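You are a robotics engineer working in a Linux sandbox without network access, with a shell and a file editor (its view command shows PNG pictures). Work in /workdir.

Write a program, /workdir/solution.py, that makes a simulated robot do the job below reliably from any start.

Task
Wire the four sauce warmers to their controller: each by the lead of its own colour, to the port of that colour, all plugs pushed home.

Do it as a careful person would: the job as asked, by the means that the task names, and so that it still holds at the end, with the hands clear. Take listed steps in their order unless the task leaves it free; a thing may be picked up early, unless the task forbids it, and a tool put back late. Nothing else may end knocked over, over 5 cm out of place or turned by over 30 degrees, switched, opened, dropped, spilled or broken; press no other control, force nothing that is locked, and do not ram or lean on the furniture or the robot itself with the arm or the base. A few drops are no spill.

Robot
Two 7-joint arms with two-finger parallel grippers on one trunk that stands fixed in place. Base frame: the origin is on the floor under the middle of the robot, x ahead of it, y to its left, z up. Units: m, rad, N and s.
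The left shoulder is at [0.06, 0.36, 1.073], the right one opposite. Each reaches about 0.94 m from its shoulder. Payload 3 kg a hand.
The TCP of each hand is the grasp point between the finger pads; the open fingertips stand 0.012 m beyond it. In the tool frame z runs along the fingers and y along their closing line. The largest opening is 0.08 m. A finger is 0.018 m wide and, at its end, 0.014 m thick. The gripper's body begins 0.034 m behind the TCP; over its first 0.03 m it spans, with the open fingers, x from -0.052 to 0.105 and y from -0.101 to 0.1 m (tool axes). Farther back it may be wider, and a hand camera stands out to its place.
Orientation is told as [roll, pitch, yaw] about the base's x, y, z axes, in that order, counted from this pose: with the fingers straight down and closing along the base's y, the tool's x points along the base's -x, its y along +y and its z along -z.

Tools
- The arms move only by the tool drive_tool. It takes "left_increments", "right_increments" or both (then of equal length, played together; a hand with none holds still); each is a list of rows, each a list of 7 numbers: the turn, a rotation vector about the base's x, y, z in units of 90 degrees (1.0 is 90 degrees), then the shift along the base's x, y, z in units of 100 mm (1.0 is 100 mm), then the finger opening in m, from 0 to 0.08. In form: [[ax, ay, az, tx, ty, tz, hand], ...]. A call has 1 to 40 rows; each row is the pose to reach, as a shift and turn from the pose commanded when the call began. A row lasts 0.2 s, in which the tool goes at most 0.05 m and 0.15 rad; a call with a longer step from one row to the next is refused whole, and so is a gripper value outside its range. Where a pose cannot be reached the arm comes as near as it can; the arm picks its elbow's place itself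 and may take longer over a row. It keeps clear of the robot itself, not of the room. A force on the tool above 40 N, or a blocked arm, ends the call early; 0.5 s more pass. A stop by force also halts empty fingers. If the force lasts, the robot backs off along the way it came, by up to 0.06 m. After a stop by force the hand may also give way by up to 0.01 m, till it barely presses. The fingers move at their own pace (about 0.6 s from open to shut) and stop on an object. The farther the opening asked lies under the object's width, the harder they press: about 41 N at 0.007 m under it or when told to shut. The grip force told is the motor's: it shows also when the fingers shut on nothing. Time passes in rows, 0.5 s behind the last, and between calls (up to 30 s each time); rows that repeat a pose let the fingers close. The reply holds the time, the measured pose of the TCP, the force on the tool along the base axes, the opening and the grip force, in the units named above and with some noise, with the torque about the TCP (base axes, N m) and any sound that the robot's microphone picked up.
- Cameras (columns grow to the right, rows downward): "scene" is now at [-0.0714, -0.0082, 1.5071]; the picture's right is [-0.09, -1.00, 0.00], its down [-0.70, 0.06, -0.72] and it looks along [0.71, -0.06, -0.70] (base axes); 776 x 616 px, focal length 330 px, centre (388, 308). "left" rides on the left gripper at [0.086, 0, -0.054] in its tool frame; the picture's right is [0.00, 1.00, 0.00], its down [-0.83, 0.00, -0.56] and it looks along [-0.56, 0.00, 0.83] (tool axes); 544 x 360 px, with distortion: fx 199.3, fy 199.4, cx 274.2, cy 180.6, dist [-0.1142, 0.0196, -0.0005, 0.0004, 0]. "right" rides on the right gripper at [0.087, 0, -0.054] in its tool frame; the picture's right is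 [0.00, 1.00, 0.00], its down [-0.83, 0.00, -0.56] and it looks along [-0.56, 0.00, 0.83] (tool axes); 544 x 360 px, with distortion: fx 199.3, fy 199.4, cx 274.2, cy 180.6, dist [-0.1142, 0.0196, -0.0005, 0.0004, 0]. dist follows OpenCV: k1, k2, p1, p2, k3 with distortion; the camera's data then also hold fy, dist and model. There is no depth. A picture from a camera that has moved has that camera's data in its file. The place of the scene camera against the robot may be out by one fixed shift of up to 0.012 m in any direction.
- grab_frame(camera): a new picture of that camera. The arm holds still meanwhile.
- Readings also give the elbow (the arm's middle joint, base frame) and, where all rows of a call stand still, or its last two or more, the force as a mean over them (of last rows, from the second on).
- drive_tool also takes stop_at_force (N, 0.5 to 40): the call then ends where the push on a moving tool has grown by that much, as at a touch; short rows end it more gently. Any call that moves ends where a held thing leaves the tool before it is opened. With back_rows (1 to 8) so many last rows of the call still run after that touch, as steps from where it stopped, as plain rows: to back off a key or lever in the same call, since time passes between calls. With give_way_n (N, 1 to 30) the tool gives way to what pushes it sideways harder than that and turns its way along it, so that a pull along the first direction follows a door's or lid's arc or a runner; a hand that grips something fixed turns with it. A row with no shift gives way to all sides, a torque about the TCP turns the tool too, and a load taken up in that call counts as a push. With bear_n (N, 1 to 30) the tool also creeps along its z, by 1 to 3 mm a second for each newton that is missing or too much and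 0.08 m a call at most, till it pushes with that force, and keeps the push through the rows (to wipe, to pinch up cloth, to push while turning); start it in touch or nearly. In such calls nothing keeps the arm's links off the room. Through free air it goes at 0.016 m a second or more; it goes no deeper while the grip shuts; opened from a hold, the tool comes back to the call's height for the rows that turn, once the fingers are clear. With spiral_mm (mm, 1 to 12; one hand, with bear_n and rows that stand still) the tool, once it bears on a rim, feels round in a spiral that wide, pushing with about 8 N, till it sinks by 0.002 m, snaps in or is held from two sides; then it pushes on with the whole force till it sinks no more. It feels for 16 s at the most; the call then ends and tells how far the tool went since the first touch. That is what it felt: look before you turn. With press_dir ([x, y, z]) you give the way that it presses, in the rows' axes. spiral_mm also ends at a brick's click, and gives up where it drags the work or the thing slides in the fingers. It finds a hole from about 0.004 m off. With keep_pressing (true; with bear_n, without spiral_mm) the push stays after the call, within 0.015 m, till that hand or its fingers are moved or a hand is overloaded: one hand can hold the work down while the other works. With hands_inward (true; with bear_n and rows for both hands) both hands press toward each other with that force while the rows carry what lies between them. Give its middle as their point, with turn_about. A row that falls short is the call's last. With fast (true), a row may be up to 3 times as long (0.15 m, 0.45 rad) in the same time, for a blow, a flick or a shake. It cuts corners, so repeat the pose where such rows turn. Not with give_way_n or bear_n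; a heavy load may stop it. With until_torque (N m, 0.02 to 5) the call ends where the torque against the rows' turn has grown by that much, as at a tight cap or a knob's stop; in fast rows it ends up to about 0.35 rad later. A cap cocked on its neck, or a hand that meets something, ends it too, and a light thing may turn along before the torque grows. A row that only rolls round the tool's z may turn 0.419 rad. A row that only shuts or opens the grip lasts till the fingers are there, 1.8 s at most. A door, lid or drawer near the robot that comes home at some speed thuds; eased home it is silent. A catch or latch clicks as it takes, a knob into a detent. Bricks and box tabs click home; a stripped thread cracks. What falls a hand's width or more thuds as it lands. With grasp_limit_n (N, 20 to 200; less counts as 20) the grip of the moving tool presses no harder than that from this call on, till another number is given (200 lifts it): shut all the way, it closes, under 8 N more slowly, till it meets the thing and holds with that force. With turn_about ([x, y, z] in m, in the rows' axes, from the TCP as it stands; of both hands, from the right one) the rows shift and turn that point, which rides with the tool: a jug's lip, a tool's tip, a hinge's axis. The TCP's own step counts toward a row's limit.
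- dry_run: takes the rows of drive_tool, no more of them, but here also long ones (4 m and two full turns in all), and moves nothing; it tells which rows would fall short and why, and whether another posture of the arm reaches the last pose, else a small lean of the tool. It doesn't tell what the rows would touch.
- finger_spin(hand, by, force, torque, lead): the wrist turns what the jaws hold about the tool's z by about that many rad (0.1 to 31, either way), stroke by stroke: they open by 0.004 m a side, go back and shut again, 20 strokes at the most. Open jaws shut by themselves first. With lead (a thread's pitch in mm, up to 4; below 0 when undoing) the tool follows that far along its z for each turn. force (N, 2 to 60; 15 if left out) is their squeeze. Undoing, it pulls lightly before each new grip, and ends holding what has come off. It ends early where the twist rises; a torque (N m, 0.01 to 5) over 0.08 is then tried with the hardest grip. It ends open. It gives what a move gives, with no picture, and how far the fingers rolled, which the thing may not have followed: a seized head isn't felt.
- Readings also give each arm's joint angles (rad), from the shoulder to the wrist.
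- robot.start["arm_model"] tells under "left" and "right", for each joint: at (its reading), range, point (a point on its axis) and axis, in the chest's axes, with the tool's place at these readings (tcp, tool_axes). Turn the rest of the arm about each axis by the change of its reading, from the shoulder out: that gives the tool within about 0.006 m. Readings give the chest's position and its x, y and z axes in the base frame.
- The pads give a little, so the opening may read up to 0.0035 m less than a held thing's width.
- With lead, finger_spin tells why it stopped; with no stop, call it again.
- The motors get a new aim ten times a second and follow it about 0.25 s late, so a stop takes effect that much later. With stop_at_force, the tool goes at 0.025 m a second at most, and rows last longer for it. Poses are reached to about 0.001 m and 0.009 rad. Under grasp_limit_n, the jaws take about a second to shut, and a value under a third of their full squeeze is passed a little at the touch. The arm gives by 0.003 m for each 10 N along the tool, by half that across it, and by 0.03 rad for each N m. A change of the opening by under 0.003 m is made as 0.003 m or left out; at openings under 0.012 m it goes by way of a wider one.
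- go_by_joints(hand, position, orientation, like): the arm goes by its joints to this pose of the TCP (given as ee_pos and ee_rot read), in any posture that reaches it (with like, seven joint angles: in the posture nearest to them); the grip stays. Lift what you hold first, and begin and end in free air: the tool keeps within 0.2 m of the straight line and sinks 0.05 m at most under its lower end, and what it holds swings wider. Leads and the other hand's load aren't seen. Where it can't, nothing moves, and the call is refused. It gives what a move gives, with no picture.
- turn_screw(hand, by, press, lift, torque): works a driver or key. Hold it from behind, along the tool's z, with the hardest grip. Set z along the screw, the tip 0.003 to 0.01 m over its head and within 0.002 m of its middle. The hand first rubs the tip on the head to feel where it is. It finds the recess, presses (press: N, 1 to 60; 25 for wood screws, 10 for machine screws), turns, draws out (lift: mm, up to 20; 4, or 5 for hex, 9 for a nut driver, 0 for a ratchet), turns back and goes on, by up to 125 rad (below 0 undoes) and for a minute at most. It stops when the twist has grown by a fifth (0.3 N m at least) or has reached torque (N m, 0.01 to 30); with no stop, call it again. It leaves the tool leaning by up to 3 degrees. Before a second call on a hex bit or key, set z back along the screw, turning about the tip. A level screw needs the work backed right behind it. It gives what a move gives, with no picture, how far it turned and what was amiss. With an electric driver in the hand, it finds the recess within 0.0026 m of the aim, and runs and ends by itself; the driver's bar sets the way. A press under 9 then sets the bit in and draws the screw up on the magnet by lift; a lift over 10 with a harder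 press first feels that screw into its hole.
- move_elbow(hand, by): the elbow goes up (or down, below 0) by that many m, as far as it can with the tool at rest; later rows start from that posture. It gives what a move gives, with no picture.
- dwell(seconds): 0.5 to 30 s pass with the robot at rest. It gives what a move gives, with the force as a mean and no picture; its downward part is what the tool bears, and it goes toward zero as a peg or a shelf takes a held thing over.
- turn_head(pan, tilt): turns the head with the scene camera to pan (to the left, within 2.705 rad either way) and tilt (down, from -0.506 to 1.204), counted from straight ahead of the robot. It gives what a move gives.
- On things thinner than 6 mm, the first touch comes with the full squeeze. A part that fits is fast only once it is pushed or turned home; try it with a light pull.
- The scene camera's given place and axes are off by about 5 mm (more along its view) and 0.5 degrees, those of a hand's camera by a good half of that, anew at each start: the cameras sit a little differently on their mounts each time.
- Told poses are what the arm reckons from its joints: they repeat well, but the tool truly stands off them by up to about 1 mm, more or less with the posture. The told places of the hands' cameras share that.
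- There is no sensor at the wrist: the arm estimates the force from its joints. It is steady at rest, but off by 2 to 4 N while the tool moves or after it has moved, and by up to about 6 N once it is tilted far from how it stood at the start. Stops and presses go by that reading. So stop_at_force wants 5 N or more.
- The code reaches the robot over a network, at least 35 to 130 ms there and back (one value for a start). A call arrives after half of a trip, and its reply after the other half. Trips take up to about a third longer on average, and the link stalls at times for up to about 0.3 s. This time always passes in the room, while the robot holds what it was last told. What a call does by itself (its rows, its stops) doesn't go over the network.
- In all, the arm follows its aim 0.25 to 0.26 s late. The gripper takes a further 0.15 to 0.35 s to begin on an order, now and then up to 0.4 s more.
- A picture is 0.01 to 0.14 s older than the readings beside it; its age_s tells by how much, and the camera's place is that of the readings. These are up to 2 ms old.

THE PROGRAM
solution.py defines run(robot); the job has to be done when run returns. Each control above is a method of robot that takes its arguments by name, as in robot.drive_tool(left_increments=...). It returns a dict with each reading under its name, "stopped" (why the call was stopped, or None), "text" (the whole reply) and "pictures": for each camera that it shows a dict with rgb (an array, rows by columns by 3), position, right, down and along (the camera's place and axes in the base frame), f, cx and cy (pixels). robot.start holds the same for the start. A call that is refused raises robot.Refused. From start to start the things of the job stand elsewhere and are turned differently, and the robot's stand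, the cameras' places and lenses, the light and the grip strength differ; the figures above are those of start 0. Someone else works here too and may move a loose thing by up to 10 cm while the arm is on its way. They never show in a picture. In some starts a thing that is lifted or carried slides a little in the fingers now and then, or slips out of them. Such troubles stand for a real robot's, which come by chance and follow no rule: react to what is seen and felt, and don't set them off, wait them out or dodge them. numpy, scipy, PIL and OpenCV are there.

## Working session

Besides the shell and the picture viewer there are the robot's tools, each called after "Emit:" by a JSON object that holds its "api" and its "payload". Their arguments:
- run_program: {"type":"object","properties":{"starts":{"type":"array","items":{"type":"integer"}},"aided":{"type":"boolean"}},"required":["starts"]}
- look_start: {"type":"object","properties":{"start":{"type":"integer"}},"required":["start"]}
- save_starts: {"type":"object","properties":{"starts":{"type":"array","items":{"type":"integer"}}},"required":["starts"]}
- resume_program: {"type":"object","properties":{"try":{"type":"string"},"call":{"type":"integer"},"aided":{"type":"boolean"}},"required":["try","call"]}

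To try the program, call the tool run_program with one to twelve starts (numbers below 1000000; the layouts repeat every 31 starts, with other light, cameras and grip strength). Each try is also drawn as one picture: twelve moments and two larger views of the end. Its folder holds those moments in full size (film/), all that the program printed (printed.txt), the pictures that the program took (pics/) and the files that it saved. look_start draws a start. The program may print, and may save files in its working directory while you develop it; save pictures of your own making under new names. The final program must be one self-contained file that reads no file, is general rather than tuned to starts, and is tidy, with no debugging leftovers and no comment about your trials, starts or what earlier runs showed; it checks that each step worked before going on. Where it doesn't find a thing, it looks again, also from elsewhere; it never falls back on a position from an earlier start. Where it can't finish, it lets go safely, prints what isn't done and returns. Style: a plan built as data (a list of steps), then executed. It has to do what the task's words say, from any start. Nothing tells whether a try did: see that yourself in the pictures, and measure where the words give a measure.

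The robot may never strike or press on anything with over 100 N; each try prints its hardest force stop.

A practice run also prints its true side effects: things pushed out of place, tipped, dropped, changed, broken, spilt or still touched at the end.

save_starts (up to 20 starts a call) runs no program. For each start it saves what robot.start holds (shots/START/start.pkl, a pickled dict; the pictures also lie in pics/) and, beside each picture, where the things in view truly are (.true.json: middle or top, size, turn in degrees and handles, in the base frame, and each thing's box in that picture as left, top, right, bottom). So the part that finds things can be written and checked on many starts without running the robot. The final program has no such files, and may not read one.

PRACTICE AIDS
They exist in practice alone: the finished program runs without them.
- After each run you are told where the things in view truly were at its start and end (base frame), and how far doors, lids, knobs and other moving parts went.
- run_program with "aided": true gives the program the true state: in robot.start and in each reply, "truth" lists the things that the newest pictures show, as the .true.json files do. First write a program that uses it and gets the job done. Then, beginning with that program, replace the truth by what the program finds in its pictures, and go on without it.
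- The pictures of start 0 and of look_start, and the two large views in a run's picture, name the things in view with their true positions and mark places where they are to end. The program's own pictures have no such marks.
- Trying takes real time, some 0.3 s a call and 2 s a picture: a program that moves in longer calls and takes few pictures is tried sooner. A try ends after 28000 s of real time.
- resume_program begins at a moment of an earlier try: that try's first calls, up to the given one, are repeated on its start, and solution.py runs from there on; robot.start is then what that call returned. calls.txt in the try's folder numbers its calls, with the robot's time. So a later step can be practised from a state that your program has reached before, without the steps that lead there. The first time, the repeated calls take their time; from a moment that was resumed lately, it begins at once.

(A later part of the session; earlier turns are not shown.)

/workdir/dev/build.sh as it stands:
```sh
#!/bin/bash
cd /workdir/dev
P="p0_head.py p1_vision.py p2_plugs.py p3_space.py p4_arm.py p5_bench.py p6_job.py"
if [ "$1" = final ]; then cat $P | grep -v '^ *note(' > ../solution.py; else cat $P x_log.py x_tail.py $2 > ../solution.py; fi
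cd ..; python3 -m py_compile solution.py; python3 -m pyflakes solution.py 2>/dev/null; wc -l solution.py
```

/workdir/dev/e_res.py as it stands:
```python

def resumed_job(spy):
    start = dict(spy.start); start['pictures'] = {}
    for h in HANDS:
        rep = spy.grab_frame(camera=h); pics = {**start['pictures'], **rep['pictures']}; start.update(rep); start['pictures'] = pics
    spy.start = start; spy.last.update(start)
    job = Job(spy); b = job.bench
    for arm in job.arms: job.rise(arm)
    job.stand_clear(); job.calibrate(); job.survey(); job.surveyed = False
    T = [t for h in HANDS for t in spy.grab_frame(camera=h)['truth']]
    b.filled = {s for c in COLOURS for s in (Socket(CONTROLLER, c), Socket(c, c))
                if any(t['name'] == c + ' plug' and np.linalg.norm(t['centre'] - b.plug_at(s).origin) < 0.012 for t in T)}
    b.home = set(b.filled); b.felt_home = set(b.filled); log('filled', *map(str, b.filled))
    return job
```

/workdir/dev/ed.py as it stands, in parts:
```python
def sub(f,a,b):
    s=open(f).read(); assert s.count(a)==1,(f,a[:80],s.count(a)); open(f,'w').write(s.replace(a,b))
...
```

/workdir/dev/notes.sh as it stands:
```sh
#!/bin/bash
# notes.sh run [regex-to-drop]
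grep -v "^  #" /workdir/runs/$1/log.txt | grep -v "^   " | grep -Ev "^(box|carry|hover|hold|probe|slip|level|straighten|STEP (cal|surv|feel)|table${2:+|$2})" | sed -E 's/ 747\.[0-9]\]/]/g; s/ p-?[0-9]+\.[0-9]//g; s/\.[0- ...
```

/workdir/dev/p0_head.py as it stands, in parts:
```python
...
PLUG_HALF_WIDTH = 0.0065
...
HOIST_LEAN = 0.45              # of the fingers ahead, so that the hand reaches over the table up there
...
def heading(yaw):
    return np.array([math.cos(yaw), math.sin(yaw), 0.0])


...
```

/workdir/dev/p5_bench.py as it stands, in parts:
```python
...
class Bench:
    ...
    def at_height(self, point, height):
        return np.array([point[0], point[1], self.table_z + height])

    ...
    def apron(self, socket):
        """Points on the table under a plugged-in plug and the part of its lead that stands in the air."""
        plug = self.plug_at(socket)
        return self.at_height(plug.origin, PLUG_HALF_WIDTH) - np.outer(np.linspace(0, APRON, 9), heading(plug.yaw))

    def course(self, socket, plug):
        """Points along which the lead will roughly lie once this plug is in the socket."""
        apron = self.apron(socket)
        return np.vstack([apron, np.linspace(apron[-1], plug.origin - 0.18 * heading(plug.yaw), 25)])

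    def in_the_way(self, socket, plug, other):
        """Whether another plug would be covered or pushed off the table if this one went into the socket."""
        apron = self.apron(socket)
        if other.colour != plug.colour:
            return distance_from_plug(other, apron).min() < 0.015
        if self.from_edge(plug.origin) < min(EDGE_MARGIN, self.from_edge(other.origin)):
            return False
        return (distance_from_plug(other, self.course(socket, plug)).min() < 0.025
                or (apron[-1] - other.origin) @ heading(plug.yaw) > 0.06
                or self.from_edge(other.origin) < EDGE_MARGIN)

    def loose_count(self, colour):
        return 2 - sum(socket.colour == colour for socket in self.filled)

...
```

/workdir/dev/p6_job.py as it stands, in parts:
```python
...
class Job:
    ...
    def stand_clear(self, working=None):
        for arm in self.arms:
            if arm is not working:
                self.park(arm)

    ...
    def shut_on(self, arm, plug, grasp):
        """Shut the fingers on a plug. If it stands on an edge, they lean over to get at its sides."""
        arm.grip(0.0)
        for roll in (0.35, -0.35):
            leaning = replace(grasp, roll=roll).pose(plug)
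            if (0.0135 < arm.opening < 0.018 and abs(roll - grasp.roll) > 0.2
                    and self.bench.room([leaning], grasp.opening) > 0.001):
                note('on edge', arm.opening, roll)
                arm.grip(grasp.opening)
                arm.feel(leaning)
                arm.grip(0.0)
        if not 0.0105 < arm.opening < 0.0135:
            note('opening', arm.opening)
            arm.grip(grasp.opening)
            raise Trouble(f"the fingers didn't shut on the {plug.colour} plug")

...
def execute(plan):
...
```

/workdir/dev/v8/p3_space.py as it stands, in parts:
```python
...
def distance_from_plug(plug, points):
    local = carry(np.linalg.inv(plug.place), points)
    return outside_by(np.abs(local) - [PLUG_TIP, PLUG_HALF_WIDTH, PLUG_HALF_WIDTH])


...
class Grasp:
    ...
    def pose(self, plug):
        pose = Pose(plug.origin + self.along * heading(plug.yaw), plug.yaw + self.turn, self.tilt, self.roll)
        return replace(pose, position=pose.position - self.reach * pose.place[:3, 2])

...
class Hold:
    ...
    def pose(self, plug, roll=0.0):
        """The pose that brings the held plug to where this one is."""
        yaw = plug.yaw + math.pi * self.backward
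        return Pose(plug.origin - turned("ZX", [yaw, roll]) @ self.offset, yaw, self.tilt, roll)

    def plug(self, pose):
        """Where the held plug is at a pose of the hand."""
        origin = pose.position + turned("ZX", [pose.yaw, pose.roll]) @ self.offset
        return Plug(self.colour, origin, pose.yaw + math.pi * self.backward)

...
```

View /workdir/dev/a.png

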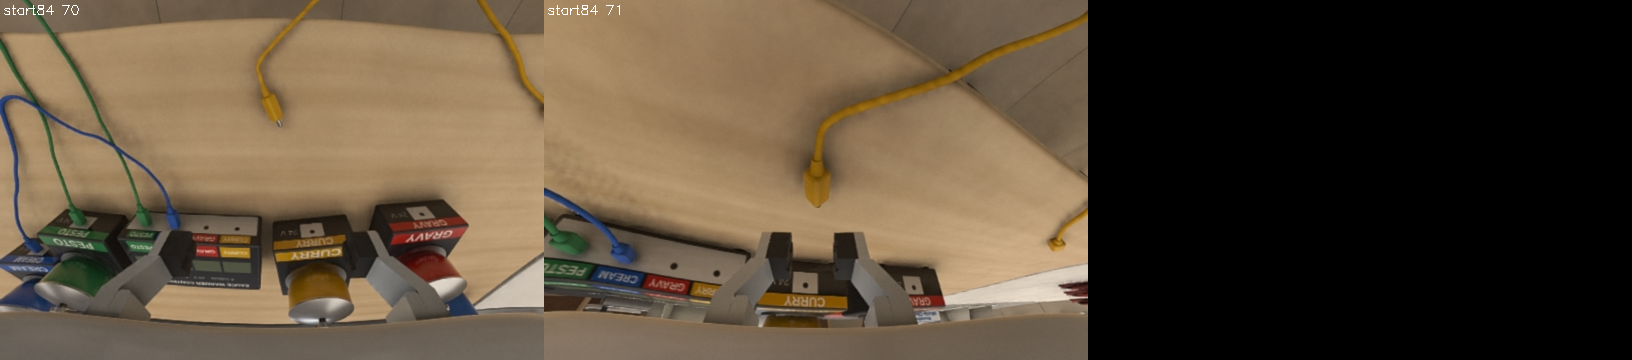

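```bash
cd /workdir; for r in runs/051_start* runs/049_start* runs/050_start*; do grep -E "^fetch.*way [a-z]" $r/log.txt | sed -E "s/ 74[0-9]\.[0-9]?\]/]/g; s/ p-?[0-9]+\.[0-9]//g; s/\.[0-9]? +/ /g; s/^fetch the/${r#runs/}/" | cut -c1-150; done; echo; grep -hE "^fetch the (yellow|red) port" runs/051_start*/log.txt | sed -E "s/ 74[0-9]\.[0-9]?\]/]/g; s/ p-?[0-9]+\.[0-9]//g; s/\.[0-9]? +/ /g; s/^fetch the//" | cut -c1-90 | head -40
```

```text
051_start62 blue port blue[705 34.1] y301 blue[668 11.4] y300 | way blue[668 11.4] y300 @185 p37
051_start70 blue port blue[696 -8.3] y290 blue[653 -18.6] y289 | way blue[653 -18.6] y289 @193 p41
051_start80 green warmer green[ 720 -153 ] y91 green[ 675 -153 ] y90 | way green[ 675 -153 ] y90 @108 p23
051_start80 blue port blue[670 120.3] y268 blue[626 122.3] y268 | way blue[626 122.3] y268 @231 p45
051_start82 blue port blue[701 227.2] y272 blue[657 224.9] y273 | way blue[657 224.9] y273 @188 p37
051_start82 blue port blue[732 208.4] y317 blue[623 74.8] y279 | way blue[623 74.8] y279 @210 p41
051_start83 blue port blue[708 94.3] y299 blue[669 72.7] y300 | way blue[669 72.7] y300 @186 p37
051_start84 green warmer green[ 703 -142 ] y94 green[ 659 -145 ] y94 | way green[ 659 -145 ] y94 @107 p23
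051_start84 green warmer green[ 673 -223 ] y104 green[ 636 -217 ] y98 | way green[ 636 -217 ] y98 @169 p34
051_start84 blue port blue[701 141.3] y298 blue[665 116.2] y295 | way blue[665 116.2] y295 @250 p48
051_start84 yellow port yellow[583 606.2] y274 yellow[677 625.9] y101 | way yellow[677 625.9] y101 @354 p66
051_start84 yellow port yellow[659 183.4] y1 yellow[575 463.6] y60 | way yellow[575 463.6] y60 @526 p97
051_start85 green warmer green[693 -32.4] y75 green[ 521 -138 ] y169 | way green[ 521 -138 ] y169 @107 p23
051_start85 blue port blue[626 169.7] y294 blue[568 164.4] y282 | way blue[568 164.4] y282 @218 p42
051_start85 blue port blue[644 162.4] y314 blue[573 17.4] y284 | way blue[573 17.4] y284 @240 p46
051_start86 blue port blue[704 147.1] y258 blue[661 156.3] y257 | way blue[661 156.3] y257 @186 p37
051_start87 blue port blue[712 49 ] y269 blue[668 50.8] y268 | way blue[668 50.8] y268 @194 p41
051_start88 blue port blue[681 125.9] y271 blue[637 124.5] y272 | way blue[637 124.5] y272 @194 p39
051_start88 blue port blue[689 114.7] y283 blue[570 33.7] y274 | way blue[570 33.7] y274 @215 p43
051_start88 blue port blue[694 108.6] y299 blue[570 18.8] y275 | way blue[570 18.8] y275 @239 p48
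051_start89 green warmer green[ 691 -199 ] y69 green[ 614 -182 ] y71 | way green[ 614 -182 ] y71 @151 p33
051_start89 blue port blue[619 57.1] y307 blue[583 30.8] y306 | way blue[583 30.8] y306 @229 p47
050_start73 red port red[765 727.3] y7 red[598 652.9] y90 | way red[598 652.9] y90 @164 p35

 yellow port yellow[726 578.8] y99 yellow[642 568.8] y102 | way @290 p55
 red port red[706 605 ] y113 red[633 442.2] y138 | way @419 p74
 yellow port yellow[682 522.7] y97 yellow[589 510.7] y103 | way @298 p59
 red port red[652 545.3] y126 red[601 452 ] y100 | way @435 p80
 yellow port yellow[674 624.8] y95 yellow[586 598.5] y107 | way @332 p63
 red port red[677 653.2] y77 red[603 577.5] y155 | way @464 p82
 yellow port yellow[676 678.2] y91 yellow[578 649.9] y94 | way @312 p60
 red port red[654 685.7] y142 red[553 567 ] y162 | way @458 p79
 yellow port yellow[677 633.4] y99 yellow[579 627 ] y105 | way @314 p59
 red port red[651 647.1] y128 red[547 523.3] y166 | way @444 p78
 yellow port yellow[583 606.2] y274 yellow[677 625.9] y101 | way yellow[677 625.9] y101 @3
 yellow port yellow[583 109 ] y24 yellow[575 464.6] y65 | way @377 p70
 yellow port yellow[582 111.1] y21 yellow[575 464.6] y66 | way @397 p74
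 yellow port yellow[600 93.3] y25 yellow[574 464.2] y59 | way @423 p78
 yellow port yellow[599 93.2] y24 yellow[574 463.8] y59 | way @443 p82
 yellow port yellow[598 93.7] y22 yellow[574 465.2] y60 | way @464 p86
 yellow port yellow[597 94.5] y21 yellow[574 464.3] y60 | way @484 p90
 yellow port yellow[597 94.7] y19 yellow[574 464.8] y60 | way @505 p94
 yellow port yellow[659 183.4] y1 yellow[575 463.6] y60 | way yellow[575 463.6] y60 @526 p
 red port red[651 645.7] y124 red[594 544.8] y117 | way @655 p116
 yellow port yellow[678 632.7] y97 yellow[585 624.3] y108 | way @342 p65
 red port red[640 647.6] y142 red[588 494.5] y132 | way @474 p84
 yellow port yellow[728 683.8] y100 yellow[630 649.4] y103 | way @292 p55
 red port red[691 700 ] y135 red[645 556.8] y153 | way @421 p74
 red port red[691 701.4] y135 red[646 556.7] y164 | way @446 p81
 red port red[646 665.6] y140 red[645 555.3] y139 | way @470 p85
 yellow port yellow[676 681.6] y102 yellow[582 679.6] y107 | way @298 p61
 red port red[678 709.1] y78 red[602 614.7] y156 | way @430 p80
 yellow port yellow[674 632.4] y92 yellow[589 617.2] y96 | way @376 p70
 red port red[641 651.5] y135 red[595 526.4] y140 | way @509 p89
 yellow port yellow[676 623 747 ] y98 yellow[589 611 747 ] y103 | way @332 p65
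 red port red[644 645.4] y128 red[594 552.7] y117 | way @464 p84
```

```bash
cd /workdir/dev; PYTHONPATH=. python3 - <<'EOF'
from ed import *
sub('p6_job.py','''        for roll in (0.35, -0.35):
            leaning = replace(grasp, roll=roll).pose(plug)
''','''        lying = replace(plug, origin=self.bench.at_height(plug.origin, PLUG_HALF_WIDTH))
        for roll in (0.35, -0.35):
            leaning = replace(grasp, roll=roll, clearance=0.0005).pose(lying)
''')
sub('p5_bench.py','''        return (distance_from_plug(other, self.course(socket, plug)).min() < 0.025
                or (apron[-1] - other.origin) @ heading(plug.yaw) > 0.06
''','''        left_behind = (apron[-1] - other.origin) @ heading(plug.yaw) > 0.06 and math.cos(other.yaw - plug.yaw) > 0
        return (left_behind or distance_from_plug(other, self.course(socket, plug)).min() < 0.025
''')
EOF
cd ..; dev/notes.sh 051_start87 | grep -B4 -A3 "didn't shut" | cut -c1-150; grep -h "^on edge" -A4 runs/04[5-9]_*/log.txt runs/05*/log.txt | grep -E "^(on edge|hold|opening)" | cut -c1-50 | tr '\n' ';'; echo; awk '/^  #35[0] /,/^  #357 /' runs/051_start62/log.txt | cut -c1-170; grep -E "twists" runs/051_start62/log.txt | sed -n 6p
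```

```text
fetch the red warmer red[572 390 746] y89 | way @470 p87
take red[572 390 746] y89 0.5163 left G(a0 u0.00 t0.30 r0.00 c1 e0) @471 p87
on edge 0.0170 0.3500 @478 p88
opening 0.0000 @481 p88
TROUBLE the fingers didn't shut on the red plug @482 p88
fetch the red warmer red[568 391 746] y89 | way @490 p91
take red[568 391 746] y89 1.7400 left G(a0 u0.00 t0.30 r0.00 c1 e-24) @491 p91
on edge 0.0168 0.3500 @499 p92
opening 0.0000 @502 p92
TROUBLE the fingers didn't shut on the red plug @503 p92
fetch the red warmer red[566. 392 746] y90 | way @511 p95
take red[566. 392 746] y90 2.4611 left G(a0 u0.00 t0.30 r0.00 c1 e0) @512 p95
on edge 0.0170 0.3500 @519 p96
on edge 0.0168 0.3500 @511 p90;hold [  4.7  -0.  -17.6] 0.0118 @514 p90;on edge 0.0172 0.3500 @453 p84;hold [  5.5   0.  -17.2] 0.0116 @456 p84;on edge 0.0167 0.3500 @586 p107;hold [  5.2  -0.  -16.9] 0.0116 @589 p107;on edge 0.0167 0.3500 @612 p111;hold [  4.8   0.  -17.8] 0.0116 @615 p111;on edge 0.0171 0.3500 @385 p71;opening 0.0000 @388 p71;on edge 0.0171 0.3500 @406 p75;hold [  5.2   0.  -17. ] 0.0117 @409 p75;on edge 0.0171 0.3500 @431 p79;opening 0.0000 @434 p79;on edge 0.0171 0.3500 @452 p83;opening 0.0000 @455 p83;on edge 0.0171 0.3500 @472 p87;opening 0.0000 @475 p87;on edge 0.0168 0.3500 @493 p91;opening 0.0000 @496 p91;on edge 0.0170 0.3500 @478 p88;opening 0.0000 @481 p88;on edge 0.0168 0.3500 @499 p92;opening 0.0000 @502 p92;on edge 0.0170 0.3500 @519 p96;hold [  5.4  -0.  -16.5] 0.0118 @522 p96;
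  #350 [778.8 11s] l13 [0.7731, 0.1414, 0.7835] [0.004, -0.292, -0.006] F [-4.5, -1.2, -2.7] op 0.0122   
   push 4.5 [-5.6 -2.1  0.5]  0.7 
  #351 [781.9 10s] l13 [0.7742, 0.1413, 0.7835] [0.006, -0.297, -0.007] F [-3.8, -0.9, -2.0] op 0.0122   
   push 5.6 [-4.9 -1.8  1.2]  0.7 
  #352 [785.1 10s] l13 [0.776, 0.1414, 0.7837] [-0.004, -0.295, -0.005] F [-5.6, -0.6, -1.1] op 0.0122   
   push 7.4 [-6.7 -1.5  2.1]  0.9 
  #353 [788.3 10s] l13 [0.7774, 0.141, 0.7836] [0.005, -0.292, -0.003] F [-4.1, -2.0, -1.4] op 0.0122   ['heard: snap']
   push 8.8 [-5.2 -2.9  1.8] snap 0.8 
  #354 [791.2 10s] l13 [0.7781, 0.1406, 0.7836] [0.14, -0.288, -0.047] F [-1.1, 0.7, -3.2] op 0.0122  stopped in row 12 (left hand): the force on the tool passed its limi
   push 9.5 [-2.2 -0.2  0. ]  0.8 
  #355 [792.5 2s] l2 [0.7783, 0.1404, 0.7833] [0.138, -0.288, -0.047] F [-0.7, 1.1, -2.9] op 0.0221   ['stops so far: 1, the hardest at 42 N']
  #356 [793.9 1s] l4 [0.7783, 0.1402, 0.8128] [0.14, -0.288, -0.047] F [-0.2, -0.1, -4.5] op 0.0221   ['stops so far: 1, the hardest at 42 N']
  #357 [795.2 1s] l4 [0.778, 0.1404, 0.9098] [0.14, -0.286, -0.047] F [0.3, -0.2, -2.2] op 0.0221   ['stops so far: 1, the hardest at 42 N']
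   twists [-14.  14.] 
```

```bash
cd /workdir/dev; cat e_res.py > e_tmp.py; cat >> e_tmp.py <<'EOF'

def _run(spy):
    job = resumed_job(spy); b = job.bench
    colour = next(c for c in ('green', 'blue', 'yellow', 'red') if b.loose_count(c))
    execute([(job.wire, colour)])
    job.stand_clear()
    print('home', len(b.home))
EOF
./build.sh dev e_tmp.py
```

```text
2360 solution.py
```

Emit:
{"api": "resume_program", "payload": {"try": "051_start81", "call": 243, "aided": true}}

```text
start 81: the program ran to its end; ended at 925 s after 167 calls; force stops 0; side effects: none; picture: runs/053_start81/film.png
truly, at the start (base frame, m): red lead middle [0.571, -0.348, 0.742]; red plug middle [0.545, -0.199, 0.746], turned -73.0 degrees; red plug middle [0.589, -0.198, 0.746], turned 6.0 degrees; yellow lead middle [0.609, 0.226, 0.743]; yellow plug middle [0.558, 0.084, 0.746], turned 155.0 degrees; yellow plug middle [0.6, 0.076, 0.746], turned 106.0 degrees; green lead middle [0.693, -0.332, 0.742]; green plug middle [0.639, -0.191, 0.746], turned -143.0 degrees; green plug middle [0.682, -0.182, 0.746], turned 13.0 degrees; blue lead middle [0.67, 0.249, 0.743]; blue plug middle [0.67, 0.101, 0.746], turned -19.0 degrees; blue plug middle [0.712, 0.102, 0.746], turned 28.0 degrees; curry warmer middle [0.839, 0.138, 0.808], turned -95.0 degrees; gravy warmer middle [0.832, 0.281, 0.808], turned -84.0 degrees; pesto warmer middle [0.866, -0.247, 0.808], turned -93.0 degrees
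truly, at the end (base frame, m): red lead middle [0.659, -0.522, 0.743]; red plug middle [0.678, -0.682, 0.749], turned 85.0 degrees; red plug middle [0.577, -0.649, 0.746], turned 97.0 degrees; yellow lead middle [0.652, 0.424, 0.743]; yellow plug middle [0.677, 0.58, 0.749], turned 96.0 degrees; yellow plug middle [0.588, 0.562, 0.746], turned 158.0 degrees; green lead middle [0.632, -0.195, 0.751]; green plug middle [0.764, -0.115, 0.773], turned -3.0 degrees; green plug middle [0.787, -0.243, 0.774], turned -24.0 degrees; blue lead middle [0.647, -0.239, 0.756]; blue plug middle [0.774, -0.392, 0.774], turned -85.0 degrees; blue plug middle [0.766, -0.071, 0.774], turned -140.0 degrees; cream warmer middle [0.853, -0.386, 0.808], turned -86.0 degrees; gravy warmer middle [0.832, 0.281, 0.808], turned -84.0 degrees
home 4
```

```bash
cd /workdir; dev/notes.sh 053_start81 | head -40
```

```text
filled the blue port the green warmer the green port
STEP wire blue @34 p16
TROUBLE a blue plug hangs over the table's edge @42 p20
start over the blue port [0 0. 0] @50 p24
hoisted P[470. 4. 1440.] y-2 t0.75 r0.01 [-2 2 1] @68 p24
put blue[727. -680 746] y-86 0.0000 0.0000 @76 p24
fetch the blue port blue[730 -680 746] y267 blue[614 -666 746] y280 | way @90 p27
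take blue[730 -680 746] y267 0.0000 right G(a0 u0.00 t0.30 r0.00 c1 e0) @91 p27
seat the blue port 0.0008 True @122 p31
fetch the blue warmer blue[641 -527 746] y274 | way @130 p34
take blue[641 -527 746] y274 0.3640 right G(a0 u0.00 t0.30 r0.00 c5 e0) @131 p34
seat the blue warmer 0.0006 True @164 p38
```

View /workdir/runs/053_start81/film.png

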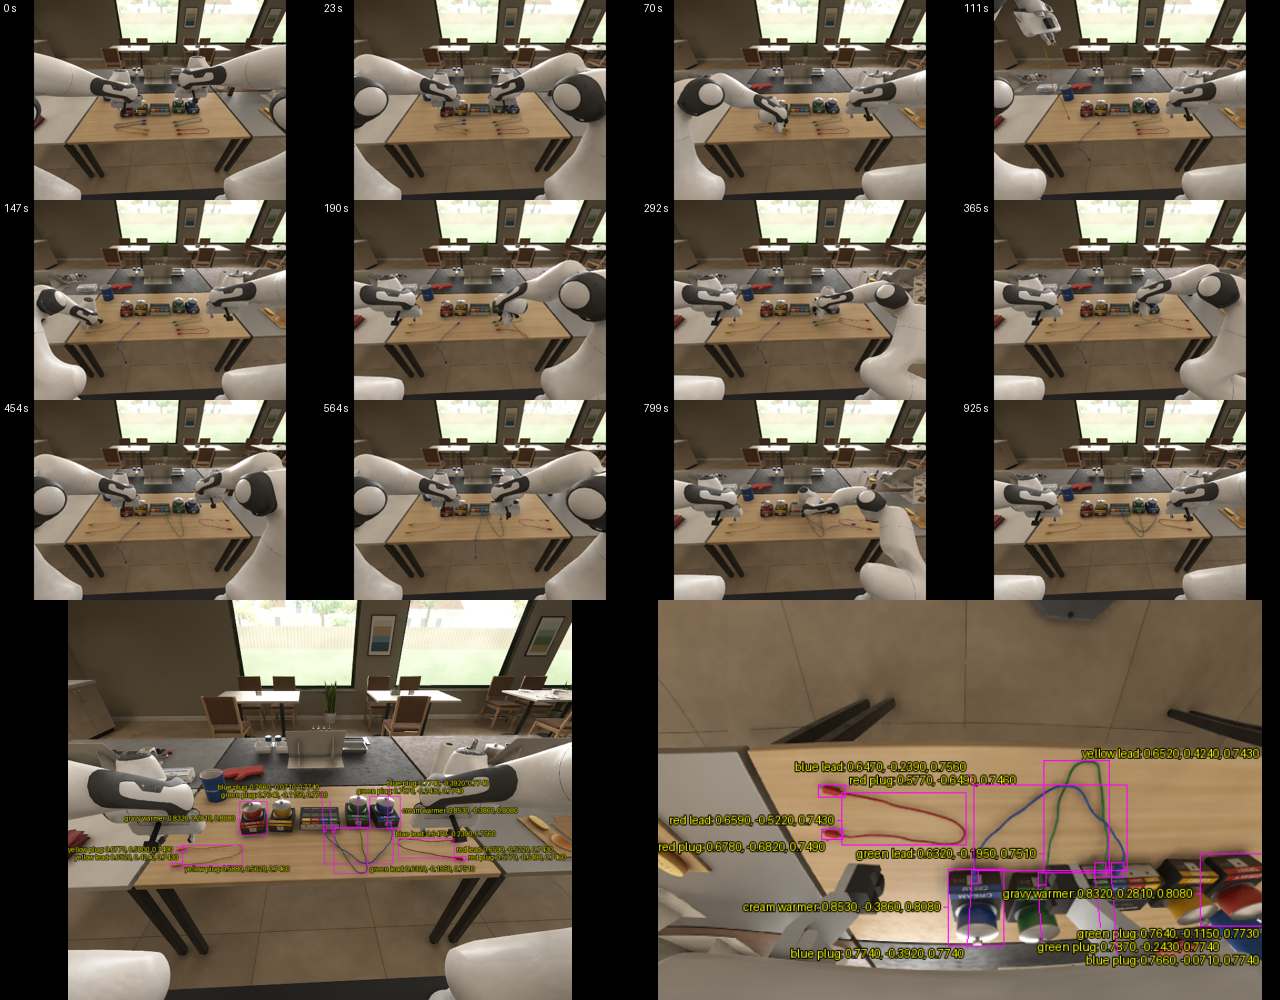

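```bash
cd /workdir/dev; ./build.sh dev; mkdir -p v9; cp p*.py v9/
```

```text
2339 solution.py
```

Emit:
{"api": "run_program", "payload": {"starts": [91,92,112,115,94,98,100,109,110,116,97,102], "aided": true}}

```text
start 91: the program ran to its end; ended at 1730 s after 758 calls; force stops 0; side effects: none; picture: runs/054_start91/film.png
truly, at the start (base frame, m): red lead middle [0.572, -0.196, 0.742]; red plug middle [0.579, -0.045, 0.746], turned -86.0 degrees; red plug middle [0.622, -0.054, 0.746], turned -7.0 degrees; yellow lead middle [0.651, 0.235, 0.743]; yellow plug middle [0.545, 0.124, 0.746], turned 128.0 degrees; yellow plug middle [0.585, 0.103, 0.746], turned -108.0 degrees; green lead middle [0.661, -0.364, 0.742]; green plug middle [0.647, -0.214, 0.746], turned -158.0 degrees; green plug middle [0.691, -0.216, 0.746], turned -3.0 degrees; blue lead middle [0.696, 0.135, 0.743]; blue plug middle [0.676, -0.016, 0.746], turned 1.0 degrees; blue plug middle [0.719, -0.012, 0.746], turned -14.0 degrees; curry warmer middle [0.792, 0.131, 0.808], turned -90.0 degrees; cream warmer middle [0.814, -0.391, 0.808], turned -116.0 degrees; pesto warmer middle [0.814, -0.23, 0.808], turned -89.0 degrees; warmer controller middle [0.804, -0.046, 0.771], turned -90.0 degrees
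truly, at the end (base frame, m): red lead middle [0.668, 0.148, 0.778]; red plug middle [0.76, 0.277, 0.773], turned -171.0 degrees; red plug middle [0.73, -0.024, 0.774], turned 121.0 degrees; yellow lead middle [0.577, 0.078, 0.75]; yellow plug middle [0.73, 0.02, 0.774], turned -126.0 degrees; yellow plug middle [0.713, 0.132, 0.774], turned -169.0 degrees; green lead middle [0.595, -0.182, 0.753]; green plug middle [0.735, -0.231, 0.774], turned 64.0 degrees; green plug middle [0.73, -0.112, 0.774], turned 11.0 degrees; blue lead middle [0.608, -0.199, 0.753]; blue plug middle [0.743, -0.356, 0.774], turned 7.0 degrees; blue plug middle [0.73, -0.068, 0.774], turned 140.0 degrees; cream warmer middle [0.814, -0.391, 0.808], turned -116.0 degrees
All eight plugs are home.

start 92: the program ran to its end; ended at 1348 s after 611 calls; force stops 0; side effects: none; picture: runs/054_start92/film.png
truly, at the start (base frame, m): red lead middle [0.553, -0.09, 0.754]; red plug middle [0.525, 0.058, 0.746], turned 7.0 degrees; red plug middle [0.55, 0.056, 0.746], turned 4.0 degrees; yellow lead middle [0.501, 0.35, 0.736]; yellow plug middle [0.563, 0.212, 0.746], turned -110.0 degrees; yellow plug middle [0.6, 0.236, 0.746], turned -140.0 degrees; green lead middle [0.583, -0.085, 0.745]; green plug middle [0.632, 0.058, 0.746], turned 63.0 degrees; green plug middle [0.669, 0.038, 0.746], turned 9.0 degrees; blue lead middle [0.709, 0.366, 0.742]; blue plug middle [0.687, 0.217, 0.746], turned -168.0 degrees; blue plug middle [0.731, 0.217, 0.746], turned -29.0 degrees; pesto warmer middle [0.809, -0.132, 0.808], turned -91.0 degrees; cream warmer middle [0.857, -0.287, 0.808], turned -96.0 degrees
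truly, at the end (base frame, m): red lead middle [0.694, 0.251, 0.755]; red plug middle [0.759, 0.078, 0.774], turned -13.0 degrees; red plug middle [0.773, 0.373, 0.774], turned 153.0 degrees; yellow lead middle [0.755, 0.206, 0.761]; yellow plug middle [0.777, 0.239, 0.775], turned 86.0 degrees; yellow plug middle [0.763, 0.122, 0.774], turned -10.0 degrees; green lead middle [0.596, -0.062, 0.751]; green plug middle [0.752, -0.009, 0.774], turned -38.0 degrees; green plug middle [0.729, -0.131, 0.774], turned -9.0 degrees; blue lead middle [0.642, -0.12, 0.755]; blue plug middle [0.778, -0.278, 0.774], turned 50.0 degrees; blue plug middle [0.756, 0.035, 0.774], turned -115.0 degrees; gravy warmer middle [0.851, 0.389, 0.808], turned -78.0 degrees
All eight plugs are home.

start 112: the program ran to its end; ended at 1259 s after 552 calls; force stops 0; side effects: none; picture: runs/054_start112/film.png
truly, at the start (base frame, m): red lead middle [0.571, -0.348, 0.742]; red plug middle [0.545, -0.199, 0.746], turned -73.0 degrees; red plug middle [0.589, -0.198, 0.746], turned 6.0 degrees; yellow lead middle [0.609, 0.226, 0.743]; yellow plug middle [0.558, 0.084, 0.746], turned 155.0 degrees; yellow plug middle [0.6, 0.076, 0.746], turned 106.0 degrees; green lead middle [0.693, -0.332, 0.742]; green plug middle [0.639, -0.191, 0.746], turned -143.0 degrees; green plug middle [0.682, -0.182, 0.746], turned 13.0 degrees; blue lead middle [0.67, 0.249, 0.743]; blue plug middle [0.67, 0.101, 0.746], turned -19.0 degrees; blue plug middle [0.712, 0.102, 0.746], turned 28.0 degrees; gravy warmer middle [0.832, 0.281, 0.808], turned -84.0 degrees; curry warmer middle [0.839, 0.138, 0.808], turned -95.0 degrees
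truly, at the end (base frame, m): red lead middle [0.67, 0.145, 0.778]; red plug middle [0.754, 0.272, 0.774], turned -169.0 degrees; red plug middle [0.766, -0.026, 0.775], turned 158.0 degrees; yellow lead middle [0.621, 0.082, 0.749]; yellow plug middle [0.768, 0.018, 0.774], turned -89.0 degrees; yellow plug middle [0.76, 0.145, 0.774], turned -25.0 degrees; green lead middle [0.632, -0.197, 0.751]; green plug middle [0.763, -0.114, 0.774], turned -17.0 degrees; green plug middle [0.787, -0.243, 0.774], turned -20.0 degrees; blue lead middle [0.688, -0.233, 0.757]; blue plug middle [0.774, -0.392, 0.774], turned -157.0 degrees; blue plug middle [0.765, -0.07, 0.774], turned -93.0 degrees; cream warmer middle [0.853, -0.387, 0.808], turned -86.0 degrees
All eight plugs are home.

start 115: the program ran to its end; ended at 1603 s after 705 calls; force stops 0; side effects: none; picture: runs/054_start115/film.png
truly, at the start (base frame, m): red lead middle [0.619, -0.157, 0.742]; red plug middle [0.602, -0.007, 0.746], turned -77.0 degrees; red plug middle [0.646, -0.008, 0.746], turned 2.0 degrees; yellow lead middle [0.63, 0.284, 0.744]; yellow plug middle [0.55, 0.158, 0.746], turned 7.0 degrees; yellow plug middle [0.588, 0.137, 0.746], turned -8.0 degrees; green lead middle [0.691, -0.294, 0.742]; green plug middle [0.659, -0.147, 0.746], turned -152.0 degrees; green plug middle [0.703, -0.144, 0.746], turned 3.0 degrees; blue lead middle [0.653, 0.268, 0.744]; blue plug middle [0.666, 0.116, 0.746], turned -82.0 degrees; blue plug middle [0.705, 0.13, 0.746], turned 54.0 degrees; pesto warmer middle [0.806, -0.193, 0.808], turned -95.0 degrees; gravy warmer middle [0.783, 0.328, 0.808], turned -85.0 degrees; curry warmer middle [0.812, 0.175, 0.808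], turned -83.0 degrees
truly, at the end (base frame, m): red lead middle [0.656, 0.19, 0.758]; red plug middle [0.704, 0.322, 0.773], turned -171.0 degrees; red plug middle [0.726, 0.017, 0.775], turned 170.0 degrees; yellow lead middle [0.704, 0.176, 0.762]; yellow plug middle [0.727, 0.061, 0.774], turned -92.0 degrees; yellow plug middle [0.733, 0.165, 0.774], turned 174.0 degrees; green lead middle [0.579, -0.136, 0.752]; green plug middle [0.722, -0.071, 0.774], turned -29.0 degrees; green plug middle [0.727, -0.186, 0.774], turned -47.0 degrees; blue lead middle [0.643, -0.193, 0.755]; blue plug middle [0.805, -0.333, 0.773], turned -108.0 degrees; blue plug middle [0.724, -0.027, 0.774], turned -138.0 degrees; gravy warmer middle [0.784, 0.328, 0.808], turned -86.0 degrees
All eight plugs are home.

start 94: the program ran to its end; ended at 1279 s after 579 calls; force stops 0; side effects: none; picture: runs/054_start94/film.png
truly, at the start (base frame, m): red lead middle [0.583, -0.134, 0.742]; red plug middle [0.557, 0.015, 0.746], turned -73.0 degrees; red plug middle [0.601, 0.016, 0.746], turned 6.0 degrees; yellow lead middle [0.555, 0.298, 0.743]; yellow plug middle [0.541, 0.145, 0.746], turned 118.0 degrees; yellow plug middle [0.584, 0.152, 0.746], turned -115.0 degrees; green lead middle [0.786, -0.21, 0.742]; green plug middle [0.679, -0.104, 0.746], turned -42.0 degrees; green plug middle [0.714, -0.078, 0.746], turned -141.0 degrees; blue lead middle [0.62, 0.242, 0.743]; blue plug middle [0.634, 0.095, 0.746], turned -3.0 degrees; blue plug middle [0.677, 0.1, 0.746], turned 25.0 degrees; curry warmer middle [0.81, 0.19, 0.808], turned -90.0 degrees; gravy warmer middle [0.782, 0.329, 0.808], turned -85.0 degrees; warmer controller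 middle [0.827, 0.004, 0.771], turned -85.0 degrees
truly, at the end (base frame, m): red lead middle [0.664, 0.181, 0.773]; red plug middle [0.703, 0.321, 0.773], turned -174.0 degrees; red plug middle [0.753, 0.019, 0.775], turned -168.0 degrees; yellow lead middle [0.596, 0.121, 0.75]; yellow plug middle [0.748, 0.063, 0.774], turned -139.0 degrees; yellow plug middle [0.731, 0.19, 0.774], turned -172.0 degrees; green lead middle [0.68, -0.17, 0.752]; green plug middle [0.761, -0.069, 0.774], turned -43.0 degrees; blue lead middle [0.714, -0.179, 0.764]; blue plug middle [0.83, -0.328, 0.773], turned 163.0 degrees; blue plug middle [0.757, -0.026, 0.774], turned -85.0 degrees; gravy warmer middle [0.782, 0.329, 0.808], turned -85.0 degrees
All eight plugs are home.

start 98: the program ran to its end; ended at 1325 s after 582 calls; force stops 0; side effects: none; picture: runs/054_start98/film.png
truly, at the start (base frame, m): red lead middle [0.599, -0.232, 0.743]; red plug middle [0.594, -0.072, 0.746], turned 36.0 degrees; red plug middle [0.623, -0.095, 0.746], turned 9.0 degrees; yellow lead middle [0.641, 0.227, 0.742]; yellow plug middle [0.695, 0.085, 0.746], turned 121.0 degrees; yellow plug middle [0.733, 0.108, 0.746], turned -174.0 degrees; green lead middle [0.662, -0.169, 0.743]; green plug middle [0.671, -0.02, 0.746], turned -177.0 degrees; green plug middle [0.715, -0.027, 0.746], turned 129.0 degrees; blue lead middle [0.668, 0.318, 0.743]; blue plug middle [0.67, 0.16, 0.748], turned 1.0 degrees; blue plug middle [0.725, 0.183, 0.746], turned -97.0 degrees; pesto warmer middle [0.829, -0.082, 0.808], turned -88.0 degrees; cream warmer middle [0.869, -0.267, 0.808], turned -107.0 degrees; curry warmer middle [0.837, 0.284, 0.808], turned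 -83.0 degrees
truly, at the end (base frame, m): red lead middle [0.705, 0.293, 0.777]; red plug middle [0.78, 0.435, 0.773], turned -178.0 degrees; red plug middle [0.77, 0.113, 0.774], turned 128.0 degrees; yellow lead middle [0.619, 0.216, 0.75]; yellow plug middle [0.766, 0.157, 0.774], turned -152.0 degrees; yellow plug middle [0.759, 0.275, 0.774], turned -178.0 degrees; green lead middle [0.627, -0.026, 0.751]; green plug middle [0.751, -0.086, 0.774], turned 46.0 degrees; green plug middle [0.778, 0.025, 0.773], turned -69.0 degrees; blue lead middle [0.678, -0.086, 0.758]; blue plug middle [0.774, 0.069, 0.774], turned -109.0 degrees; blue plug middle [0.793, -0.244, 0.774], turned 133.0 degrees
All eight plugs are home.

start 100: the program ran to its end; ended at 1583 s after 702 calls; force stops 0; side effects: none; picture: runs/054_start100/film.png
truly, at the start (base frame, m): red lead middle [0.617, -0.242, 0.743]; red plug middle [0.558, -0.101, 0.746], turned 27.0 degrees; red plug middle [0.595, -0.096, 0.746], turned 54.0 degrees; yellow lead middle [0.504, 0.264, 0.739]; yellow plug middle [0.547, 0.119, 0.746], turned -134.0 degrees; yellow plug middle [0.587, 0.138, 0.746], turned -155.0 degrees; green lead middle [0.65, -0.158, 0.743]; green plug middle [0.624, -0.012, 0.746], turned 175.0 degrees; green plug middle [0.667, -0.006, 0.746], turned 88.0 degrees; blue lead middle [0.688, 0.35, 0.742]; blue plug middle [0.678, 0.2, 0.746], turned 113.0 degrees; blue plug middle [0.722, 0.203, 0.746], turned 78.0 degrees; pesto warmer middle [0.791, -0.138, 0.808], turned -91.0 degrees; cream warmer middle [0.816, -0.275, 0.808], turned -96.0 degrees; warmer controller middle [0.77, 0.048, 0.771], turned -94.0 degrees; gravy warmer middle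 [0.773, 0.39, 0.808], turned -85.0 degrees
truly, at the end (base frame, m): red lead middle [0.602, 0.227, 0.766]; red plug middle [0.697, 0.074, 0.774], turned -93.0 degrees; red plug middle [0.694, 0.383, 0.775], turned -12.0 degrees; yellow lead middle [0.58, 0.187, 0.751]; yellow plug middle [0.699, 0.118, 0.774], turned -156.0 degrees; yellow plug middle [0.748, 0.231, 0.774], turned 151.0 degrees; green lead middle [0.565, -0.091, 0.752]; green plug middle [0.712, -0.139, 0.774], turned 15.0 degrees; green plug middle [0.691, -0.014, 0.774], turned 18.0 degrees; blue lead middle [0.589, -0.123, 0.755]; blue plug middle [0.737, -0.268, 0.774], turned -122.0 degrees; blue plug middle [0.694, 0.03, 0.774], turned -176.0 degrees; gravy warmer middle [0.773, 0.39, 0.808], turned -86.0 degrees; cream warmer middle [0.816, -0.275, 0.808], turned -96.0 degrees
All eight plugs are home.

start 109: the program ran to its end; ended at 1313 s after 586 calls; force stops 1, the hardest at 40 N; side effects: none; picture: runs/054_start109/film.png
truly, at the start (base frame, m): red lead middle [0.603, -0.103, 0.755]; red plug middle [0.616, 0.041, 0.746], turned -3.0 degrees; red plug middle [0.653, 0.04, 0.746], turned -22.0 degrees; yellow lead middle [0.587, 0.348, 0.743]; yellow plug middle [0.532, 0.206, 0.746], turned 118.0 degrees; yellow plug middle [0.575, 0.197, 0.746], turned -114.0 degrees; green lead middle [0.681, -0.218, 0.742]; green plug middle [0.644, -0.073, 0.746], turned -122.0 degrees; green plug middle [0.686, -0.067, 0.746], turned 117.0 degrees; blue lead middle [0.629, 0.297, 0.743]; blue plug middle [0.633, 0.15, 0.746], turned -163.0 degrees; blue plug middle [0.677, 0.151, 0.746], turned 175.0 degrees; pesto warmer middle [0.8, -0.139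, 0.808], turned -96.0 degrees; cream warmer middle [0.809, -0.29, 0.808], turned -102.0 degrees; warmer controller middle [0.781, 0.044, 0.771], turned -92.0 degrees
truly, at the end (base frame, m): red lead middle [0.691, 0.216, 0.771]; red plug middle [0.795, 0.361, 0.773], turned 136.0 degrees; red plug middle [0.708, 0.07, 0.774], turned 160.0 degrees; yellow lead middle [0.596, 0.188, 0.749]; yellow plug middle [0.71, 0.113, 0.774], turned 160.0 degrees; yellow plug middle [0.764, 0.218, 0.774], turned 173.0 degrees; green lead middle [0.576, -0.091, 0.753]; green plug middle [0.722, -0.133, 0.774], turned 67.0 degrees; green plug middle [0.704, -0.019, 0.774], turned -12.0 degrees; blue lead middle [0.591, -0.122, 0.755]; blue plug middle [0.731, -0.273, 0.774], turned 150.0 degrees; blue plug middle [0.706, 0.025, 0.774], turned 100.0 degrees; cream warmer middle [0.809, -0.289, 0.808], turned -102.0 degrees
All eight plugs are home.

start 110: the program ran to its end; ended at 1364 s after 597 calls; force stops 0; side effects: none; picture: runs/054_start110/film.png
truly, at the start (base frame, m): red lead middle [0.571, -0.223, 0.743]; red plug middle [0.537, -0.076, 0.746], turned 141.0 degrees; red plug middle [0.581, -0.073, 0.746], turned -178.0 degrees; yellow lead middle [0.673, 0.256, 0.742]; yellow plug middle [0.655, 0.106, 0.746], turned -177.0 degrees; yellow plug middle [0.699, 0.107, 0.746], turned -33.0 degrees; green lead middle [0.638, -0.28, 0.743]; green plug middle [0.667, -0.133, 0.746], turned -122.0 degrees; green plug middle [0.71, -0.145, 0.746], turned -36.0 degrees; blue lead middle [0.758, 0.083, 0.742]; blue plug middle [0.667, -0.037, 0.746], turned -64.0 degrees; blue plug middle [0.706, -0.058, 0.746], turned -87.0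 degrees; gravy warmer middle [0.812, 0.284, 0.808], turned -80.0 degrees; curry warmer middle [0.792, 0.133, 0.809], turned -84.0 degrees; pesto warmer middle [0.822, -0.244, 0.808], turned -94.0 degrees; cream warmer middle [0.851, -0.409, 0.808], turned -111.0 degrees
truly, at the end (base frame, m): red lead middle [0.663, 0.152, 0.767]; red plug middle [0.734, 0.27, 0.773], turned -170.0 degrees; red plug middle [0.756, -0.027, 0.774], turned 83.0 degrees; yellow lead middle [0.596, 0.062, 0.75]; yellow plug middle [0.761, 0.017, 0.774], turned -97.0 degrees; yellow plug middle [0.716, 0.134, 0.773], turned -162.0 degrees; green lead middle [0.599, -0.173, 0.752]; green plug middle [0.746, -0.114, 0.774], turned -58.0 degrees; green plug middle [0.743, -0.238, 0.774], turned -16.0 degrees; blue lead middle [0.639, -0.217, 0.756]; blue plug middle [0.777, -0.381, 0.775], turned -26.0 degrees; blue plug middle [0.751, -0.07, 0.774], turned -179.0 degrees; gravy warmer middle [0.812, 0.284, 0.808], turned -80.0 degrees; cream warmer middle [0.851, -0.409, 0.808], turned -111.0 degrees
All eight plugs are home.

start 116: the program ran to its end; ended at 545 s after 251 calls; force stops 0; side effects: sw green lead a on the floor; sw green lead b on the floor; picture: runs/054_start116/film.png
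truly, at the start (base frame, m): red lead middle [0.568, -0.162, 0.743]; red plug middle [0.552, -0.009, 0.746], turned 82.0 degrees; red plug middle [0.593, -0.018, 0.746], turned 61.0 degrees; yellow lead middle [0.617, 0.323, 0.742]; yellow plug middle [0.55, 0.187, 0.746], turned 158.0 degrees; yellow plug middle [0.592, 0.174, 0.746], turned 74.0 degrees; green lead middle [0.625, -0.173, 0.743]; green plug middle [0.635, -0.027, 0.746], turned -171.0 degrees; green plug middle [0.677, -0.028, 0.746], turned 154.0 degrees; blue lead middle [0.555, 0.207, 0.744]; blue plug middle [0.587, 0.061, 0.746], turned -66.0 degrees; blue plug middle [0.628, 0.079, 0.746], turned -66.0 degrees; cream warmer middle [0.8, -0.327, 0.808], turned -83.0 degrees; pesto warmer middle [0.812, -0.178, 0.808], turned -84.0 degrees; curry warmer middle [0.77, 0.185, 0.808], turned -86.0 degrees; gravy warmer middle [0.791, 0.345, 0.808], turned -68.0 degrees
truly, at the end (base frame, m): red lead middle [0.664, -0.469, 0.744]; red plug middle [0.677, -0.628, 0.75], turned 85.0 degrees; red plug middle [0.568, -0.591, 0.746], turned -136.0 degrees; yellow lead middle [0.664, 0.486, 0.743]; yellow plug middle [0.677, 0.634, 0.749], turned 94.0 degrees; yellow plug middle [0.582, 0.625, 0.746], turned -62.0 degrees; green lead middle [0.402, -0.004, 0.003]; green plug middle [0.416, 0.164, 0.006], turned 120.0 degrees; blue lead middle [0.605, 0.29, 0.743]; blue plug middle [0.577, 0.144, 0.746], turned -91.0 degrees; blue plug middle [0.631, 0.142, 0.746], turned -53.0 degrees; gravy warmer middle [0.791, 0.345, 0.808], turned -68.0 degrees; cream warmer middle [0.801, -0.327, 0.808], turned -83.0 degrees; curry warmer middle [0.77, 0.185, 0.808], turned -86.0 degrees; pesto warmer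 middle [0.812, -0.178, 0.808], turned -84.0 degrees
abort troubles

start 97: the program ran to its end; ended at 1436 s after 639 calls; force stops 1, the hardest at 40 N; side effects: none; picture: runs/054_start97/film.png
truly, at the start (base frame, m): red lead middle [0.575, -0.278, 0.742]; red plug middle [0.542, -0.131, 0.746], turned 75.0 degrees; red plug middle [0.584, -0.128, 0.746], turned 2.0 degrees; yellow lead middle [0.605, 0.265, 0.742]; yellow plug middle [0.538, 0.13, 0.746], turned 163.0 degrees; yellow plug middle [0.58, 0.116, 0.746], turned -53.0 degrees; green lead middle [0.615, -0.265, 0.744]; green plug middle [0.646, -0.116, 0.746], turned 60.0 degrees; green plug middle [0.682, -0.132, 0.746], turned -27.0 degrees; blue lead middle [0.707, 0.114, 0.742]; blue plug middle [0.634, -0.012, 0.746], turned -117.0 degrees; blue plug middle [0.673, -0.033, 0.746], turned -117.0 degrees; gravy warmer middle [0.853, 0.347, 0.808], turned -77.0 degrees; curry warmer middle [0.833, 0.199, 0.808], turned -88.0 degrees; pesto warmer middle [0.843, -0.186, 0.808], turned -90.0 degrees; cream warmer middle [0.896, -0.344, 0.808], turned -103.0 degrees
truly, at the end (base frame, m): red lead middle [0.731, 0.196, 0.763]; red plug middle [0.789, 0.326, 0.774], turned 105.0 degrees; red plug middle [0.744, 0.022, 0.775], turned 139.0 degrees; yellow lead middle [0.604, 0.132, 0.75]; yellow plug middle [0.741, 0.067, 0.774], turned -145.0 degrees; yellow plug middle [0.754, 0.196, 0.774], turned -177.0 degrees; green lead middle [0.613, -0.143, 0.752]; green plug middle [0.751, -0.065, 0.774], turned -18.0 degrees; green plug middle [0.764, -0.186, 0.774], turned 10.0 degrees; blue lead middle [0.656, -0.183, 0.755]; blue plug middle [0.819, -0.327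, 0.774], turned -104.0 degrees; blue plug middle [0.747, -0.022, 0.774], turned 131.0 degrees
All eight plugs are home.

start 102: the program ran to its end; ended at 1864 s after 814 calls; force stops 1, the hardest at 40 N; side effects: none; picture: runs/054_start102/film.png
truly, at the start (base frame, m): red lead middle [0.575, -0.273, 0.742]; red plug middle [0.617, -0.128, 0.746], turned -14.0 degrees; red plug middle [0.657, -0.147, 0.746], turned -17.0 degrees; yellow lead middle [0.7, 0.199, 0.743]; yellow plug middle [0.627, 0.067, 0.746], turned -137.0 degrees; yellow plug middle [0.668, 0.051, 0.746], turned 167.0 degrees; green lead middle [0.699, -0.206, 0.742]; green plug middle [0.671, -0.055, 0.746], turned 103.0 degrees; green plug middle [0.714, -0.061, 0.746], turned 64.0 degrees; blue lead middle [0.746, 0.299, 0.744]; blue plug middle [0.692, 0.156, 0.746], turned -90.0 degrees; blue plug middle [0.739, 0.151, 0.746], turned 148.0 degrees; curry warmer middle [0.839, 0.241, 0.808], turned -87.0 degrees; pesto warmer middle [0.807, -0.143, 0.808], turned -91.0 degrees; gravy warmer middle [0.829, 0.4, 0.808], turned -73.0 degrees; warmer controller middle [0.833, 0.044, 0.771], turned -93.0 degrees
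truly, at the end (base frame, m): red lead middle [0.713, 0.229, 0.77]; red plug middle [0.76, 0.373, 0.773], turned -156.0 degrees; red plug middle [0.761, 0.071, 0.774], turned 156.0 degrees; yellow lead middle [0.734, 0.227, 0.758]; yellow plug middle [0.763, 0.115, 0.774], turned -86.0 degrees; yellow plug middle [0.757, 0.239, 0.774], turned -16.0 degrees; green lead middle [0.606, -0.065, 0.751]; green plug middle [0.728, -0.141, 0.774], turned 54.0 degrees; green plug middle [0.755, -0.017, 0.774], turned -11.0 degrees; blue lead middle [0.651, -0.129, 0.754]; blue plug middle [0.795, -0.291, 0.774], turned -165.0 degrees; blue plug middle [0.758, 0.027, 0.774], turned 87.0 degrees; gravy warmer middle [0.835, 0.4, 0.808], turned -71.0 degrees
All eight plugs are home.
```

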